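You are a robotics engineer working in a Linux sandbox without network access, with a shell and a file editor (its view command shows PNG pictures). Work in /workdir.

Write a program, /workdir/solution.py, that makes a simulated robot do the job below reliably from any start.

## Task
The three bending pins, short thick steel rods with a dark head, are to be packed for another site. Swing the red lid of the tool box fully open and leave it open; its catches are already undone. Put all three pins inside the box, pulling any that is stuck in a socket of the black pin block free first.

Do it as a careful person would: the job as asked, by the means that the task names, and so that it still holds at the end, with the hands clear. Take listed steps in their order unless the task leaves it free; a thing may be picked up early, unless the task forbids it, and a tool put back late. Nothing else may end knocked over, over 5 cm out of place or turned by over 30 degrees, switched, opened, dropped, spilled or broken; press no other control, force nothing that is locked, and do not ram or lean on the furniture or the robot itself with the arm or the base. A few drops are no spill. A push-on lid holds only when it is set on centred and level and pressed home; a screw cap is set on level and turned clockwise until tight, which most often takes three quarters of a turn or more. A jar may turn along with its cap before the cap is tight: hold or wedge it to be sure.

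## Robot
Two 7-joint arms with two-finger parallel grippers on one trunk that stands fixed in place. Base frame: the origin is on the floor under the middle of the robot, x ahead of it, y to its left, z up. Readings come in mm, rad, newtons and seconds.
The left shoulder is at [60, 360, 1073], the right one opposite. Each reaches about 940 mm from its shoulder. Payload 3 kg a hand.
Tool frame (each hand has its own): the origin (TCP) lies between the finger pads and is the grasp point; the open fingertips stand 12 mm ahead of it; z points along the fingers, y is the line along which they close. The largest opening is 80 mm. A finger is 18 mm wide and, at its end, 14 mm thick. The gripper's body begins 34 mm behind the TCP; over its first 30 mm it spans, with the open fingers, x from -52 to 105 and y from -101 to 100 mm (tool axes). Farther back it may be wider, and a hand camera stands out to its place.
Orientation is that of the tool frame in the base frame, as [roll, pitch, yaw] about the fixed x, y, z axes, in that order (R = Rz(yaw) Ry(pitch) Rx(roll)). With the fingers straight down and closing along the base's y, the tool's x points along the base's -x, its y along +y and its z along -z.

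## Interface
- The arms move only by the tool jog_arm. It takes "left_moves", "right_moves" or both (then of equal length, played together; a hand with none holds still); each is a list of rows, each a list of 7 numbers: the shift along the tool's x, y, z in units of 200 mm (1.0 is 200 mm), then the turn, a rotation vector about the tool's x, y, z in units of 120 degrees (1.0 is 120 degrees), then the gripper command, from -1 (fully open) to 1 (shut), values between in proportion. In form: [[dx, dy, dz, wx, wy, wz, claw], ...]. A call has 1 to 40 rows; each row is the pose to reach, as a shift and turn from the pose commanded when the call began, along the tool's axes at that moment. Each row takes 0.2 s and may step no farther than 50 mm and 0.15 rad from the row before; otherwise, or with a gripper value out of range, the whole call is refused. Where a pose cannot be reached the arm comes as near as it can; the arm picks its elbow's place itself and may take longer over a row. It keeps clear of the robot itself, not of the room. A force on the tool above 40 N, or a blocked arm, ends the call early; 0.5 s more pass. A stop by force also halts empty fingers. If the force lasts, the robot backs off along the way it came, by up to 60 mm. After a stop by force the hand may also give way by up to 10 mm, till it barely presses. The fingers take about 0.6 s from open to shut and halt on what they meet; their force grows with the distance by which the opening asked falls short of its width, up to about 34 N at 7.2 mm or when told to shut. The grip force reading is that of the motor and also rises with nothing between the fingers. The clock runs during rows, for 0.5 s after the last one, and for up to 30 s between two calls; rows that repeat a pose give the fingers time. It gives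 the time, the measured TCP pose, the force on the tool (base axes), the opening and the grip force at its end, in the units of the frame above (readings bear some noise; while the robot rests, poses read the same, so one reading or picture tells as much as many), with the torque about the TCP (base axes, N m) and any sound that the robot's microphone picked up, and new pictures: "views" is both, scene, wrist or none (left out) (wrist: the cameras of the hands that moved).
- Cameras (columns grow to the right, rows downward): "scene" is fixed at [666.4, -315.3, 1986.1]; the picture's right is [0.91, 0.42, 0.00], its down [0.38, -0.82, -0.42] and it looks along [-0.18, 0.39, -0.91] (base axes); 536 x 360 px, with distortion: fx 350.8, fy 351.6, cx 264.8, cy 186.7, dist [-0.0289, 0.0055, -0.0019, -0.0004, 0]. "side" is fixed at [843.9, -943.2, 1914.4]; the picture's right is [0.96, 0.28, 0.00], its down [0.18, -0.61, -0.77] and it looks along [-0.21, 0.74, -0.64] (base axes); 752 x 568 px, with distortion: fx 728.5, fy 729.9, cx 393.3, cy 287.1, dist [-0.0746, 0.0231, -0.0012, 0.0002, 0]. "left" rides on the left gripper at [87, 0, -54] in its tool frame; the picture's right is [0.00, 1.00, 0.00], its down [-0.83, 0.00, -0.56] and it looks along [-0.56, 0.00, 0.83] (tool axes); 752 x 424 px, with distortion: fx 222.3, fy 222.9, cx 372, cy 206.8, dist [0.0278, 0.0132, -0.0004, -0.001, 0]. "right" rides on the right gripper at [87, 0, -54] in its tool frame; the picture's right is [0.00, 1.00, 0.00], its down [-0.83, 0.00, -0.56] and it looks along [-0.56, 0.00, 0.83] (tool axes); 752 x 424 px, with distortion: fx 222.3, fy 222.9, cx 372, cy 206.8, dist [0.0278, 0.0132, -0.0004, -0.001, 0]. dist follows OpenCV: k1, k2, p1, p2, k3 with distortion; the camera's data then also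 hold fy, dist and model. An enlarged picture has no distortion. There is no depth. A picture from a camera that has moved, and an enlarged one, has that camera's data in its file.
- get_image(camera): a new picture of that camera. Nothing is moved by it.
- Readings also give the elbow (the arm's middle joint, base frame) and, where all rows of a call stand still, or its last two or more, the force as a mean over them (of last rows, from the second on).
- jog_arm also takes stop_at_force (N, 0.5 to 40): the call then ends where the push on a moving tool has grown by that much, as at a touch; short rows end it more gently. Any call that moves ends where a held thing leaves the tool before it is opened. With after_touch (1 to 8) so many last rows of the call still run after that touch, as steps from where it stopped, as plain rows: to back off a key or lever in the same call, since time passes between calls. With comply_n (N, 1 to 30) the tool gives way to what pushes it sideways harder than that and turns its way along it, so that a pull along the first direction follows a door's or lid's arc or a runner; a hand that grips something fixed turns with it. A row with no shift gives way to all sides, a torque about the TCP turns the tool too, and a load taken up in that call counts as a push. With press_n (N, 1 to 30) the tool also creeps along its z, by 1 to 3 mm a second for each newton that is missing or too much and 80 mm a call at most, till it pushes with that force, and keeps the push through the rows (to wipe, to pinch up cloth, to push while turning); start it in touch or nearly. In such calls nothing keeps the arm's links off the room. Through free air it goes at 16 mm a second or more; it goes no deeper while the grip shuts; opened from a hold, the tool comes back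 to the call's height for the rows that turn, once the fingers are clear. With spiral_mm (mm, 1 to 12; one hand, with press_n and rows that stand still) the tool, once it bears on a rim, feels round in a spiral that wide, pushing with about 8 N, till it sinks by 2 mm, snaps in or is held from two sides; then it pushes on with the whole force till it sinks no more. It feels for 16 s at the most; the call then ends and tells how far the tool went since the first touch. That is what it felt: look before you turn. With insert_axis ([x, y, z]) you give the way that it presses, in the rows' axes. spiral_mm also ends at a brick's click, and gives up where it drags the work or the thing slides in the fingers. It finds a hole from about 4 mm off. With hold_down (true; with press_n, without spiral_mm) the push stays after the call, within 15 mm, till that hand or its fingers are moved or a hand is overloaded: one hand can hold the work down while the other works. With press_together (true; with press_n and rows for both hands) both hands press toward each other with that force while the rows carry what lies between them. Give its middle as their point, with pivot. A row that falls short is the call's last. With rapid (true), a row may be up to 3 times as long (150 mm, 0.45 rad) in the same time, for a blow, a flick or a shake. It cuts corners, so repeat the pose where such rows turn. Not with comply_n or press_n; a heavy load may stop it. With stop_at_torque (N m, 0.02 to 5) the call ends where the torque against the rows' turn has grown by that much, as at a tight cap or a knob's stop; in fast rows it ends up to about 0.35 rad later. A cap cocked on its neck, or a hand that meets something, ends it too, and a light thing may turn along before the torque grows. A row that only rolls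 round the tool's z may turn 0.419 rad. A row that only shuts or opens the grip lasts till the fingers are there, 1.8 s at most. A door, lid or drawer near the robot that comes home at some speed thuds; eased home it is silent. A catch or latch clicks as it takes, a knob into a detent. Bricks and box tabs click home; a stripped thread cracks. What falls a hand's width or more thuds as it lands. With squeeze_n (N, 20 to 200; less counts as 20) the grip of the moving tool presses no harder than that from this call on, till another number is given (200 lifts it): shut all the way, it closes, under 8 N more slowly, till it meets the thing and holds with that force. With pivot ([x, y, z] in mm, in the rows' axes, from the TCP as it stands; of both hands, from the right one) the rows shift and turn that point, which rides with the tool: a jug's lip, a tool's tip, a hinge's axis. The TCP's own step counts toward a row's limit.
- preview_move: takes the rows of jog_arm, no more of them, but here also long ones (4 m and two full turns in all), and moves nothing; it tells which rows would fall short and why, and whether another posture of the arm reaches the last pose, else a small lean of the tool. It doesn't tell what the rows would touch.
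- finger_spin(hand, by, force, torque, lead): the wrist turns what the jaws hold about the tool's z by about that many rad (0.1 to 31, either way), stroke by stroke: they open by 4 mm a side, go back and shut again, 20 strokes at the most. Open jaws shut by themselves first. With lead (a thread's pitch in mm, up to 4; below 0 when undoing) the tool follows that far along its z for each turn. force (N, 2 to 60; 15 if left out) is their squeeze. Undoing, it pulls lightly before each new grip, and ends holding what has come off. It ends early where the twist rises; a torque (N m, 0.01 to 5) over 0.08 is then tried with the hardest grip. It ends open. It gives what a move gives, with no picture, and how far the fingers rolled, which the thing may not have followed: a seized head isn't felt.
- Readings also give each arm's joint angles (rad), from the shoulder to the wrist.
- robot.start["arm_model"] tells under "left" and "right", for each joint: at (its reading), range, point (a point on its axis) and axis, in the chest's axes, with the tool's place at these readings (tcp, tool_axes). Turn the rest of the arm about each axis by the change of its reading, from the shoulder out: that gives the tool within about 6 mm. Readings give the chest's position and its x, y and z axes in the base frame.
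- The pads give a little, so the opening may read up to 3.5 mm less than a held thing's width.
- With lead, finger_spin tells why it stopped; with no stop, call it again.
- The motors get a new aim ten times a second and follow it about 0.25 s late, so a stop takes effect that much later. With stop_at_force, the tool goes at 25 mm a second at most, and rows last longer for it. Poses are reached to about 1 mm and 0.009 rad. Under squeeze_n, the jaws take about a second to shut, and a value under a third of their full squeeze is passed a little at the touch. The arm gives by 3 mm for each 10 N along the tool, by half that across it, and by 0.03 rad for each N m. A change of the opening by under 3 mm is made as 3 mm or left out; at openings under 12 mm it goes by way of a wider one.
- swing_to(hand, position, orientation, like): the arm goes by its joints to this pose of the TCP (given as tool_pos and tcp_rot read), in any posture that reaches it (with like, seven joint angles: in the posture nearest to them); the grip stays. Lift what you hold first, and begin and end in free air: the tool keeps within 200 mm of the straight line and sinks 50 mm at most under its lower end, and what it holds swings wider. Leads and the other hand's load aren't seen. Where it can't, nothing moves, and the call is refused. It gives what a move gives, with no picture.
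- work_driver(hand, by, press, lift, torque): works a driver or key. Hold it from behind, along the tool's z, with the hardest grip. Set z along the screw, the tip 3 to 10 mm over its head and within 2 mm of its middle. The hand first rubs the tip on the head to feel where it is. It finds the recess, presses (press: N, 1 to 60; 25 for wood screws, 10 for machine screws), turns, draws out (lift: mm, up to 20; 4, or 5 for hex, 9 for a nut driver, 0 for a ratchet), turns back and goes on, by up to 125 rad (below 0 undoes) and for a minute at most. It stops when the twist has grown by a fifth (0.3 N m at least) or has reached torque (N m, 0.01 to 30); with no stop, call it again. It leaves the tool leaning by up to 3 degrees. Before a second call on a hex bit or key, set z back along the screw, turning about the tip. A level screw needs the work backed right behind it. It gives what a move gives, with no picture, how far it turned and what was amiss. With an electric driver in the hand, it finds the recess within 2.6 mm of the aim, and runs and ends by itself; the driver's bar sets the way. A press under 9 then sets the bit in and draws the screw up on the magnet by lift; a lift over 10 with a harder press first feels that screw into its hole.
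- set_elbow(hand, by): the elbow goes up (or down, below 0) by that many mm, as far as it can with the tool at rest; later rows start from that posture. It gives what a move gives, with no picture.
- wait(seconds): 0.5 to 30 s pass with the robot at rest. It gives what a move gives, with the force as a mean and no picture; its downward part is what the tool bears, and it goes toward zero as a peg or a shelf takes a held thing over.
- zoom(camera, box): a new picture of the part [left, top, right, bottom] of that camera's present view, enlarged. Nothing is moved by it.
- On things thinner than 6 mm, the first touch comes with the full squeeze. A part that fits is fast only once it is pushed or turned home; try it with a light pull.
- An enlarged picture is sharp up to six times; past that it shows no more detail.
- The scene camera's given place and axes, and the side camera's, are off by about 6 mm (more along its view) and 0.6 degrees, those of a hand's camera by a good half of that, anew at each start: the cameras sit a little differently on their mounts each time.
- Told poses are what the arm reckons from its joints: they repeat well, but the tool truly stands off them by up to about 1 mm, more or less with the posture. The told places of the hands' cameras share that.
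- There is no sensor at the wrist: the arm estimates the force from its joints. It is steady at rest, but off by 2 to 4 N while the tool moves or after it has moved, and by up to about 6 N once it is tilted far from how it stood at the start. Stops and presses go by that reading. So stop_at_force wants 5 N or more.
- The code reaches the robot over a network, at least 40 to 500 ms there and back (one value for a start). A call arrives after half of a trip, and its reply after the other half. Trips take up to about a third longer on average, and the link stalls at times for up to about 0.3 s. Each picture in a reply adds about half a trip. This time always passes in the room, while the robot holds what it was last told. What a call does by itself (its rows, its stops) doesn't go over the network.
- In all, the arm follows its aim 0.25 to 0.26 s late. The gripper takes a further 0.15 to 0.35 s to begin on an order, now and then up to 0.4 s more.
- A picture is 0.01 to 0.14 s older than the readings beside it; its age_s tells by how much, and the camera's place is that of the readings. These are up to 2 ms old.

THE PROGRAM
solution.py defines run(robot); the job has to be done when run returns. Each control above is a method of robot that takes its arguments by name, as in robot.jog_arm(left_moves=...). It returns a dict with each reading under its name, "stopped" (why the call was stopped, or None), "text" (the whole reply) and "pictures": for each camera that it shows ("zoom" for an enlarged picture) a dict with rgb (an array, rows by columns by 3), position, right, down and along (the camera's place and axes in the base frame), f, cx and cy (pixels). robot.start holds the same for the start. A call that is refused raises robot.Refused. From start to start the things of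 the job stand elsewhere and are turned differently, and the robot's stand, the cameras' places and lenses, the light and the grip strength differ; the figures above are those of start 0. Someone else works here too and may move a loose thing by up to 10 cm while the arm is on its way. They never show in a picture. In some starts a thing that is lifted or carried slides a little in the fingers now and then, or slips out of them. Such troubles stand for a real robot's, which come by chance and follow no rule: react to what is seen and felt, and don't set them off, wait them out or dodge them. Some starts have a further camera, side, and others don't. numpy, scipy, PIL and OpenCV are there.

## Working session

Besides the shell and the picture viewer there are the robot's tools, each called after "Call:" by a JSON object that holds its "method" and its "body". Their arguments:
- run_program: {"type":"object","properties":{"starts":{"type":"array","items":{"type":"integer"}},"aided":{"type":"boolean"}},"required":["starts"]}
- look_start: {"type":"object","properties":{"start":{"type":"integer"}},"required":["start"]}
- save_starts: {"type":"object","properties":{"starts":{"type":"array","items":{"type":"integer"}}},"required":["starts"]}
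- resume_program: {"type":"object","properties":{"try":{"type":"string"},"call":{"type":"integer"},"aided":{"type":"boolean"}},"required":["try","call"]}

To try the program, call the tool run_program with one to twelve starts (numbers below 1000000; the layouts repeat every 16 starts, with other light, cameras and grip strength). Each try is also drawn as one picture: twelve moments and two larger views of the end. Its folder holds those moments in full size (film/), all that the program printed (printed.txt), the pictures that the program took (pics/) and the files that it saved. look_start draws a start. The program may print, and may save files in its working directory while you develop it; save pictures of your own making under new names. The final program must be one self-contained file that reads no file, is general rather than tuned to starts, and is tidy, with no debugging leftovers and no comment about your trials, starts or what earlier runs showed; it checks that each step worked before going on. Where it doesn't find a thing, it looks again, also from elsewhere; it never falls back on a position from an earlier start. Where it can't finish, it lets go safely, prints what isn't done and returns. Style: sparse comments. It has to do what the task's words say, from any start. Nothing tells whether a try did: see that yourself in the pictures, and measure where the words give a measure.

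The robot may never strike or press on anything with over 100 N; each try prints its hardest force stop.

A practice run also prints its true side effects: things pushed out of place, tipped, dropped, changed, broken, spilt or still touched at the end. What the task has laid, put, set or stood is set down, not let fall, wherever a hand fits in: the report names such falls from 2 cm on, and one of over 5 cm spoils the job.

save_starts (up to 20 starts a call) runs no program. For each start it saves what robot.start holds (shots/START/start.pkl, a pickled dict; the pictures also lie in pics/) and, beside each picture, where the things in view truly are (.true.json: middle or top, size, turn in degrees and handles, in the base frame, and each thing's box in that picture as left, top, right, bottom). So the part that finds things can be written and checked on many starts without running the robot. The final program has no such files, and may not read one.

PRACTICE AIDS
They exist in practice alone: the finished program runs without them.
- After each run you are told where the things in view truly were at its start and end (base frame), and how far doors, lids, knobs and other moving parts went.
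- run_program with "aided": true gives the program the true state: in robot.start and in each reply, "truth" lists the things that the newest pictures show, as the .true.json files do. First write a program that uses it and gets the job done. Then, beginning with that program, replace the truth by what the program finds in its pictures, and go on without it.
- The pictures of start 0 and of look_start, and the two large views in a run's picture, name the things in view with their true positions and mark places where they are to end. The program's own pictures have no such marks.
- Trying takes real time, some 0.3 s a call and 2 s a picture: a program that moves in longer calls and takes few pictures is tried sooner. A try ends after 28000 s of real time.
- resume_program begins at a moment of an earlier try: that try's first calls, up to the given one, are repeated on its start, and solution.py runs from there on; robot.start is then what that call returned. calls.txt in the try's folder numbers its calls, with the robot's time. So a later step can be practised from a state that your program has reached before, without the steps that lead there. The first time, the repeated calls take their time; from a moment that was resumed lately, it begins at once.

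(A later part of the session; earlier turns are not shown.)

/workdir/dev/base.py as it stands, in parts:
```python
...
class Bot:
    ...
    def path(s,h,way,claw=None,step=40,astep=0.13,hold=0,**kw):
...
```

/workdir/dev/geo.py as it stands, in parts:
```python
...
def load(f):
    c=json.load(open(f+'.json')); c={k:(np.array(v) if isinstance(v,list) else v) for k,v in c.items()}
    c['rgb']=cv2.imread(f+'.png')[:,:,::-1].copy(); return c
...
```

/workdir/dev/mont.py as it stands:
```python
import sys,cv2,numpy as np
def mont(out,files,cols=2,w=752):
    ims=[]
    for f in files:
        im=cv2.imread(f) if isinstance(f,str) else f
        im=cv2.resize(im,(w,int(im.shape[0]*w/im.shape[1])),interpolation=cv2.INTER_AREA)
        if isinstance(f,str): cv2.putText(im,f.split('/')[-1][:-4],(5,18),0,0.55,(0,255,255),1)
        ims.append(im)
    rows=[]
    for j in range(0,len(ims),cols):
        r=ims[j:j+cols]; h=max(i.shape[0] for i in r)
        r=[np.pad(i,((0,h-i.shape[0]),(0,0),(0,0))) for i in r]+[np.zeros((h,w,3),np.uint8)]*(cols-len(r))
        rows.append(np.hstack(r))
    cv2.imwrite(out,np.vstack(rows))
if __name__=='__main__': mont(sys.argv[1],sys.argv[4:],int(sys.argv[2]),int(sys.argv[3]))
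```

```bash
cd /workdir; cut -c1-200 $(ls -d runs/* | tail -1)/printed.txt | head -64
```

```text
hops 1
(0.5235987755982988, 0.0, 1) 31.506099792164502
hops 2
at tab t 9.0 p [591.1, 115.9, 1034.1] err [-0.18  0.23  0.04] F [1.2, 0.7, 0.1] T [-0.11, 0.05, 0.2] op 80.0 gf 0.1 
grip t 11.4 p [591.0, 115.9, 1034.0] err [-0.28  0.23 -0.06] F [1.5, 0.8, -0.2] T [-0.08, 0.04, 0.15] op 69.9 gf 19.0 
15 t 14.0 p [588.7, 125.1, 1091.8] err [-0.13  0.32 -0.02] F [0.7, -0.7, -3.3] T [-0.17, -0.03, 0.11] op 69.9 gf 18.4 
30 t 16.4 p [582.5, 147.9, 1145.6] err [-0.1  -0.05  0.35] F [-0.1, 0.1, -3.4] T [-0.19, -0.38, 0.0] op 69.9 gf 18.3 
45 t 18.9 p [573.1, 183.3, 1191.2] err [ 0.09 -0.3   0.47] F [-0.4, -1.2, -1.1] T [-0.16, 0.03, 0.14] op 69.9 gf 22.8 
60 t 21.3 p [560.8, 229.5, 1225.7] err [0.08 0.17 0.51] F [0.8, -1.2, -1.0] T [-0.05, 0.29, 0.17] op 69.9 gf 22.4 
    [(60.0, [532.0, 337.0, 1024.0])] [([748.0, -230.0, 965.0], 0), ([748.0, -130.0, 965.0], 0), ([570.0, -317.0, 910.0], 89)]
75 t 24.2 p [546.8, 281.4, 1246.8] err [ 0.26 -0.66  0.49] F [0.4, -0.9, -2.9] T [0.19, -0.75, 0.16] op 69.9 gf 22.1 
90 t 26.6 p [531.2, 338.3, 1253.3] err [-0.24  0.08  0.62] F [1.8, 2.2, 0.8] T [-0.36, 0.48, 0.17] op 69.9 gf 22.2 
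    [(89.9, [532.0, 337.0, 1024.0])] [([748.0, -230.0, 965.0], 0), ([748.0, -130.0, 965.0], 0), ([570.0, -317.0, 910.0], 89)]
105 t 29.5 p [516.1, 394.3, 1244.8] err [-0.34  0.3   0.92] F [0.0, 3.0, 1.9] T [-0.19, 0.23, -0.28] op 69.7 gf 21.9 
    [(104.9, [531.0, 337.0, 1024.0])] [([748.0, -230.0, 965.0], 0), ([748.0, -130.0, 965.0], 0), ([570.0, -317.0, 910.0], 89)]
open t 33.0 p [516.0, 394.3, 1245.0] err [-0.44  0.3   1.12] F [-0.6, 0.4, -0.1] T [-0.08, -0.2, -0.09] op 80.0 gf 0.0 
hops 5
    [(105.0, [531.0, 337.0, 1024.0])] [([748.0, -230.0, 965.0], 0), ([748.0, -130.0, 965.0], 0), ([570.0, -317.0, 910.0], 89)]
hops 3
(np.float64(3.4033920413889427), -0.4363323129985824, 28.0)
hops 2
at pin t 60.9 p [747.6, -230.0, 995.0] err [-0.4  0.   0.5] F [1.9, 0.5, 1.5] T [0.01, 0.2, -0.14] op 46.0 gf 0.0 
grip t 63.2 p [747.7, -230.5, 995.1] err [-0.3 -0.5  0.6] F [2.1, 0.5, 1.8] T [0.06, 0.12, -0.04] op 18.9 gf 35.5 
pull 3 t 64.9 p [748.0, -230.4, 996.0] err [ 0.  -0.4 -1.5] F [2.1, -0.1, -1.9] T [0.03, 0.11, -0.1] op 18.9 gf 35.4 
pull 6 t 66.6 p [748.5, -230.3, 999.2] err [ 0.5 -0.3 -1.3] F [1.6, -0.5, -3.2] T [0.08, 0.04, -0.06] op 18.9 gf 34.9 
pull 10 t 68.2 p [748.0, -230.5, 1004.5] err [ 0.  -0.5  0. ] F [1.5, 0.8, -3.2] T [0.02, 0.05, -0.17] op 18.9 gf 34.9 
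pull 15 t 69.9 p [748.4, -230.1, 1009.1] err [ 0.4 -0.1 -0.4] F [1.1, 0.1, -4.5] T [0.14, -0.02, -0.13] op 18.9 gf 35.3 
pull 20 t 71.5 p [747.9, -230.4, 1014.5] err [-0.1 -0.4  0. ] F [0.8, 0.3, -5.0] T [0.03, -0.22, -0.16] op 18.9 gf 35.0 
pull 30 t 73.6 p [747.9, -230.4, 1024.2] err [-0.1 -0.4 -0.3] F [2.2, 0.3, -4.7] T [-0.04, 0.16, -0.16] op 18.9 gf 35.0 
pull 55 t 76.6 p [748.3, -230.2, 1049.4] err [ 0.3 -0.2 -0.1] F [0.1, -0.1, -4.3] T [0.14, -0.05, -0.14] op 18.9 gf 35.2 
    [(105.0, [531.0, 337.0, 1024.0])] [([748.0, -229.0, 1020.0], 0), ([748.0, -130.0, 965.0], 0), ([570.0, -317.0, 910.0], 89)]
hops 5
above t 86.9 p [563.2, 221.3, 1131.2] err [ 0.48 -0.6   0.13] F [1.0, 0.9, -5.4] T [-0.19, 0.12, -0.09] op 18.9 gf 34.5 
lay t 92.5 p [562.2, 221.6, 1041.3] err [-0.52 -0.3   0.55] F [0.6, -0.4, -3.5] T [0.02, 0.19, -0.05] op 18.9 gf 35.0 
       [([557.0, 242.0, 1018.0], 40), ([748.0, -130.0, 965.0], 0), ([570.0, -317.0, 910.0], 89)]
lay t 96.0 p [562.7, 221.8, 977.4] err [-0.02 -0.1   0.33] F [0.3, -1.4, -0.7] T [-0.06, 0.03, -0.09] op 18.9 gf 35.2 
       [([557.0, 242.0, 954.0], 40), ([748.0, -130.0, 965.0], 0), ([570.0, -317.0, 910.0], 89)]
lay t 98.0 p [565.0, 215.5, 971.9] err [ 0.7  -0.52  5.92] F [0.2, -1.6, 6.1] T [0.11, 0.31, 0.06] op 18.9 gf 35.2 
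       [([559.0, 238.0, 951.0], 46), ([748.0, -130.0, 965.0], 0), ([570.0, -317.0, 910.0], 89)]
lay t 99.9 p [565.7, 210.8, 955.0] err [ 0.18 -0.67  2.59] F [1.1, -0.9, 3.3] T [0.06, 0.0, -0.12] op 18.5 gf 34.7 
       [([558.0, 238.0, 940.0], 61), ([748.0, -130.0, 965.0], 0), ([570.0, -317.0, 910.0], 89)]
lay t 101.8 p [566.5, 208.6, 938.4] err [0.16 0.18 1.51] F [-0.9, -0.5, 0.8] T [0.35, 0.17, 0.02] op 18.3 gf 34.5 
       [([558.0, 238.0, 930.0], 73), ([748.0, -130.0, 965.0], 0), ([570.0, -317.0, 910.0], 89)]
lay t 103.8 p [567.0, 206.7, 921.8] err [ 0.28 -0.29  1.76] F [0.6, -1.9, 1.6] T [0.33, 0.12, -0.05] op 18.3 gf 34.5 
       [([558.0, 238.0, 919.0], 84), ([748.0, -130.0, 965.0], 0), ([570.0, -317.0, 910.0], 89)]
released t 106.2 p [567.0, 207.1, 920.5] err [0.28 0.11 0.46] F [1.4, -1.1, 0.3] T [0.05, 0.14, -0.07] op 36.3 gf 0.0 
[([571.0, 242.0, 915.0], 89, [902.0, 927.0]), ([748.0, -130.0, 965.0], 0, [908.0, 1023.0]), ([570.0, -317.0, 910.0], 89, [898.0, 923.0])]
(np.float64(1.8325957145940461), -0.4363323129985824, 28.0)
hops 2
at pin t 117.1 p [747.4, -129.9, 994.7] err [-0.6  0.1  0.2] F [1.5, -0.1, -0.8] T [0.06, 0.09, -0.02] op 46.3 gf 0.1 
grip t 119.5 p [747.4, -129.9, 994.4] err [-0.6  0.1 -0.1] F [1.2, -0.2, -1.3] T [-0.01, 0.05, -0.02] op 18.5 gf 35.5 
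pull 3 t 121.3 p [747.6, -130.2, 996.7] err [-0.4 -0.2 -0.8] F [2.0, 0.3, -4.4] T [-0.04, 0.12, -0.12] op 18.5 gf 34.9 
pull 6 t 122.9 p [747.7, -129.4, 1000.9] err [-0.3  0.6  0.4] F [0.7, 0.1, -6.0] T [-0.06, 0.03, -0.14] op 18.5 gf 35.5 
pull 10 t 124.5 p [747.7, -129.8, 1004.7] err [-0.3  0.2  0.2] F [0.4, -0.2, -6.8] T [0.0, 0.04, -0.08] op 18.5 gf 34.9 
pull 15 t 126.1 p [748.0, -130.2, 1009.6] err [ 0.  -0.2  0.1] F [1.9, -1.4, -5.7] T [0.01, 0.13, -0.2] op 18.5 gf 35.3 
pull 20 t 127.7 p [748.1, -130.1, 1014.6] err [ 0.1 -0.1  0.1] F [1.3, -1.1, -5.3] T [-0.08, 0.11, -0.07] op 18.5 gf 34.8 
pull 30 t 129.8 p [748.3, -129.9, 1024.5] err [0.3 0.1 0. ] F [0.3, -1.4, -5.8] T [-0.06, -0.03, -0.09] op 18.5 gf 34.8 
pull 55 t 133.0 p [747.9, -130.2, 1049.5] err [-0.1 -0.2  0. ] F [1.9, -0.7, -4.9] T [-0.11, 0.16, -0.08] op 18.5 gf 35.2 
    [(105.0, [531.0, 337.0, 1024.0])] [([571.0, 242.0, 915.0], 89), ([749.0, -130.0, 1020.0], 0), ([570.0, -317.0, 910.0], 89)]
hops 4
above t 141.3 p [518.9, 210.1, 1131.6] err [-0.36 -0.11  0.53] F [-0.3, -0.1, -4.1] T [-0.06, 0.04, -0.02] op 18.5 gf 35.6 
lay t 146.2 p [519.1, 210.6, 1041.1] err [-0.16  0.39  0.35] F [0.8, -0.5, -4.0] T [0.02, 0.01, 0.03] op 18.5 gf 35.5 
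       [([571.0, 242.0, 915.0], 89), ([514.0, 229.0, 1018.0], 40), ([570.0, -317.0, 910.0], 89)]
lay t 149.8 p [518.8, 210.1, 977.6] err [-0.46 -0.11  0.53] F [-0.3, 0.2, -0.8] T [-0.06, 0.1, 0.04] op 18.5 gf 34.7 
```

```bash
cd /workdir/runs/005_start5/pics; ls *.png | tr '\n' ' '; cat ../calls.txt | awk '{printf "%s:%s ", $1,$4}' | cut -c1-1500
```

```text
000_left.png 000_right.png 000_scene.png 000_side.png 005_left.png 007_left.png 014_zoom.png 019_zoom.png 021_zoom.png 022_left.png 032_left.png 033_zoom.png 042_right.png 045_right.png 055_zoom.png 056_right.png 064_right.png 065_right.png 067_right.png 068_right.png 070_right.png 071_right.png 072_right.png 074_right.png 075_right.png 080_right.png 083_right.png 093_zoom.png 094_right.png 100_right.png 101_right.png 102_right.png 104_right.png 105_right.png 106_right.png 107_right.png 108_right.png 110_right.png 1:swing_to 2:swing_to 3:swing_to 4:get_image 5:jog_arm 6:jog_arm 7:jog_arm 8:jog_arm 9:jog_arm 10:jog_arm 11:zoom 12:jog_arm 13:jog_arm 14:zoom 15:jog_arm 16:zoom 17:jog_arm 18:jog_arm 19:swing_to 20:swing_to 21:swing_to 22:swing_to 23:swing_to 24:get_image 25:zoom 26:swing_to 27:swing_to 28:swing_to 29:jog_arm 30:swing_to 31:swing_to 32:get_image 33:jog_arm 34:jog_arm 35:jog_arm 36:jog_arm 37:jog_arm 38:jog_arm 39:jog_arm 40:jog_arm 41:jog_arm 42:zoom 43:get_image 44:swing_to 45:swing_to 46:swing_to 47:swing_to 48:swing_to 49:get_image 50:jog_arm 51:jog_arm 52:jog_arm 53:jog_arm 54:jog_arm 55:jog_arm 56:jog_arm 57:jog_arm 58:jog_arm 59:swing_to 60:swing_to 61:get_image 62:jog_arm 63:jog_arm 64:jog_arm 65:jog_arm 66:jog_arm 67:jog_arm 68:jog_arm 69:jog_arm 70:jog_arm 71:zoom 72:get_image 73:swing_to 74:swing_to 75:swing_to 76:swing_to 77:get_image 78:jog_arm 79:jog_arm 80:jog_arm 81:jog_arm 82:jog_arm 83:jog_arm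 84:jog_arm 85:jog_arm 
```

```bash
cd /workdir/runs/005_start5/pics; python3 /workdir/dev/mont.py /workdir/view/a.png 2 700 005_left.png 022_left.png 032_left.png 033_zoom.png 080_right.png 094_right.png 100_right.png 110_right.png
```

```text
(no output)
```

View /workdir/view/a.png

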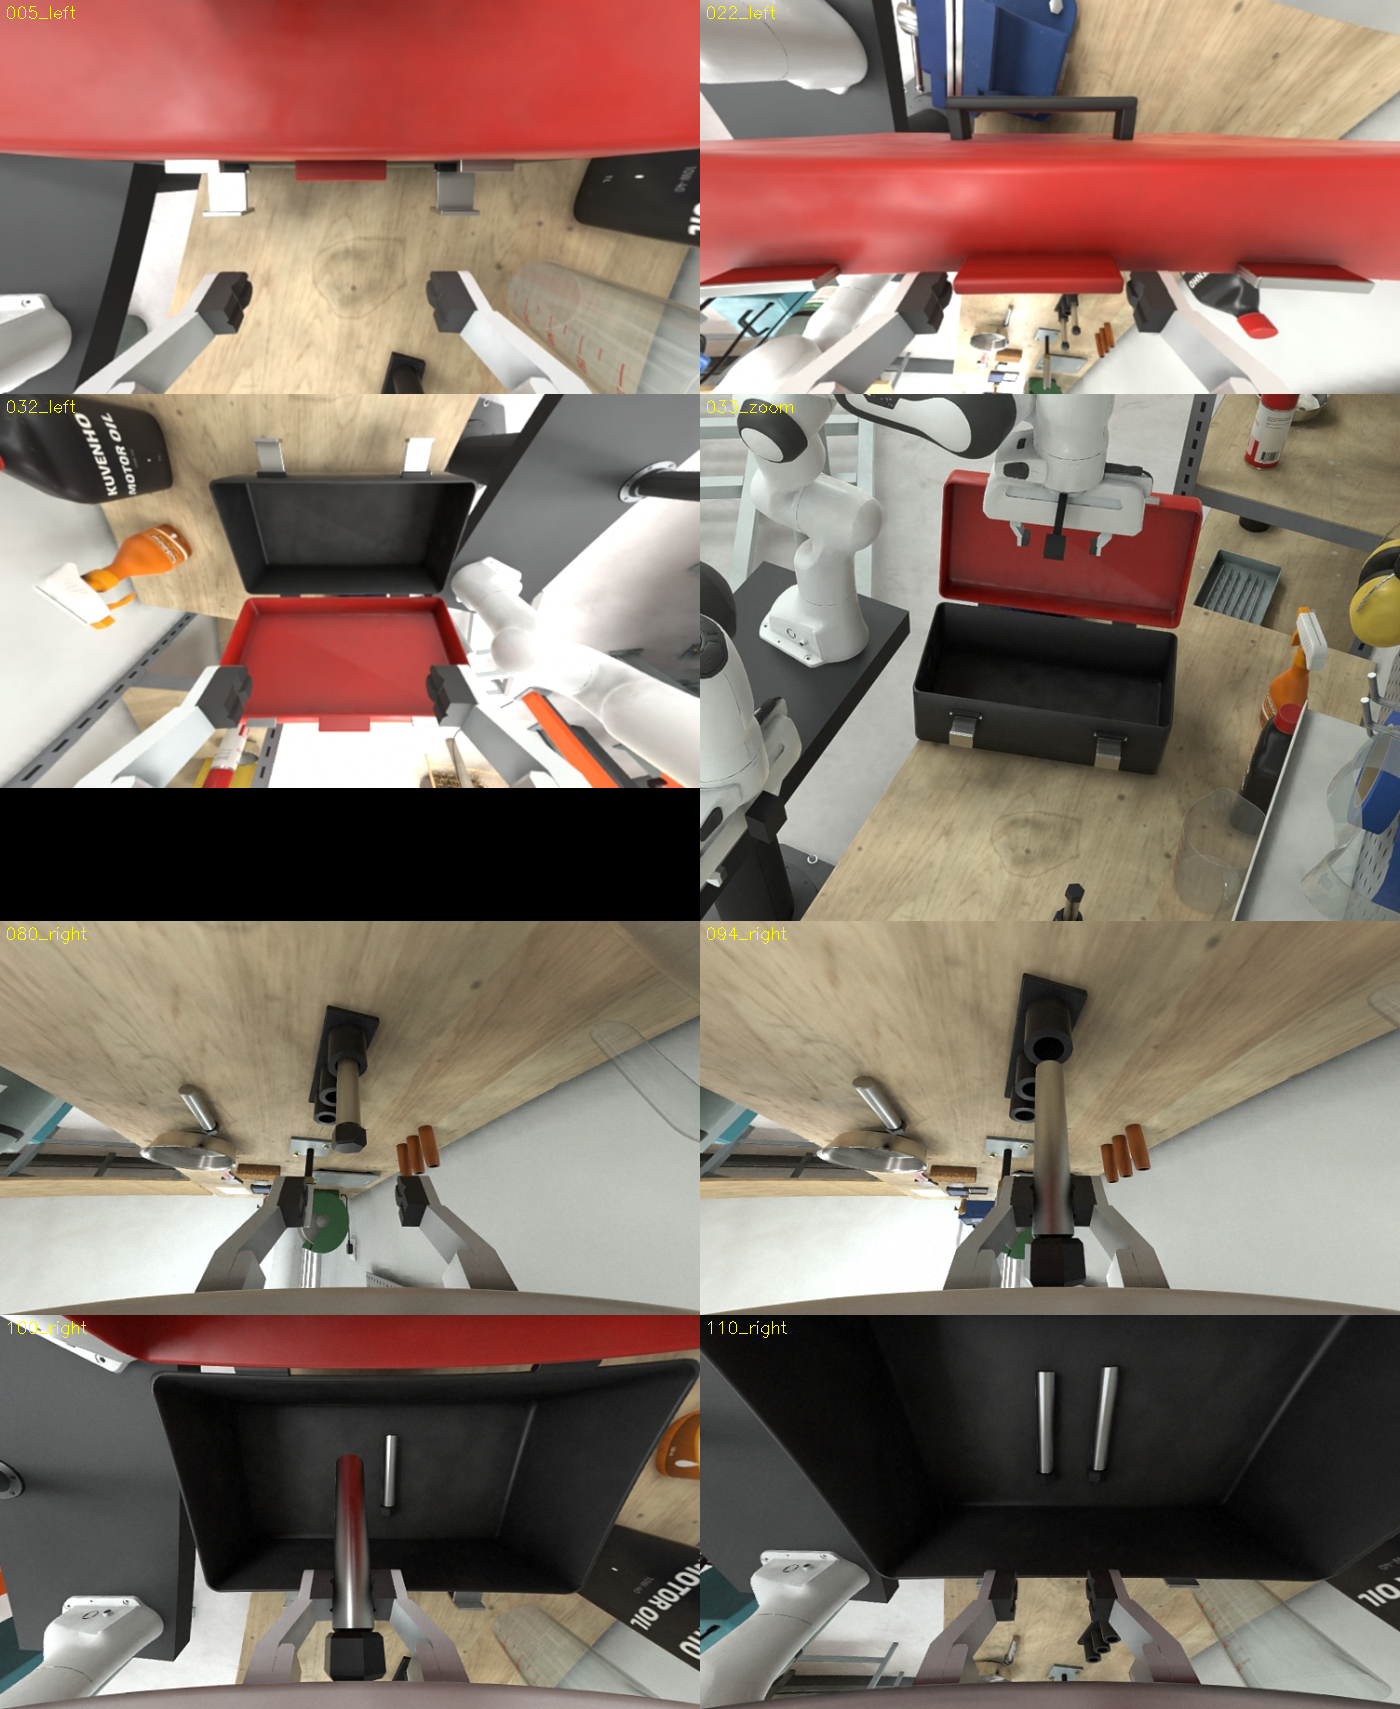

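```bash
cd /workdir; python3 - <<'EOF'
import sys; sys.path.insert(0,'dev')
import pickle,cv2,numpy as np
from scipy.spatial.transform import Rotation
tiles=[]
for i in range(0,16,2):
  for h in('left','right'):
    s=pickle.load(open(f'shots/{i}/start.pkl','rb')); c=s['pictures'][h]
    R=Rotation.from_euler('xyz',s[h+'_tcp_rot']).as_matrix()
    if i<6: print(i,h,((c['position']-s[h+'_tool_pos'])@R).round(1),(c['along']@R).round(3),c['f'],c['cx'],c['cy'],c['dist'])
    # rectify on the plane through the TCP facing the camera
    u,v=np.meshgrid(np.arange(25,65,1/4.5),np.arange(-22,22,1/4.5))
    row=[]
    for sg in(-1,1):
        P=np.array(s[h+'_tool_pos'])+ (sg*u)[...,None]*c['right']+v[...,None]*(R@np.array([-0.55,0,-0.835]))
        d=P-c['position']; n=np.stack([d@c['right'],d@c['down'],d@c['along']],-1).reshape(-1,3)
        K=np.array([[c['f'],0,c['cx']],[0,c['fy'],c['cy']],[0,0,1]])
        uv=cv2.projectPoints(n,np.zeros(3),np.zeros(3),K,c['dist'])[0].reshape(*u.shape,2).astype(np.float32)
        row.append(cv2.remap(c['rgb'][:,:,::-1].copy(),uv,None,cv2.INTER_CUBIC)[:,::sg])
    tiles.append(np.hstack(row))
cv2.imwrite('view/a.png',np.vstack([np.hstack(tiles[k:k+4]) for k in range(0,16,4)]))
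EOF
```

```text
0 left [ 87.7  -0.6 -54.2] [-0.564 -0.     0.826] 222.3 372.0 206.8 [ 0.0278  0.0132 -0.0004 -0.001   0.    ]
0 right [ 86.9  -0.5 -52.7] [-0.563  0.     0.826] 222.3 372.0 206.8 [ 0.0278  0.0132 -0.0004 -0.001   0.    ]
2 left [ 85.5   0.3 -54.1] [-0.562 -0.001  0.827] 222.3 372.0 206.8 [ 0.0278  0.0132 -0.0004 -0.001   0.    ]
2 right [ 86.4   0.5 -52.2] [-0.562 -0.     0.827] 222.3 372.0 206.8 [ 0.0278  0.0132 -0.0004 -0.001   0.    ]
4 left [ 86.5   1.1 -54.5] [-0.563  0.002  0.827] 222.3 372.0 206.8 [ 0.0278  0.0132 -0.0004 -0.001   0.    ]
4 right [ 86.7   0.6 -52. ] [-0.563  0.     0.826] 222.3 372.0 206.8 [ 0.0278  0.0132 -0.0004 -0.001   0.    ]
```

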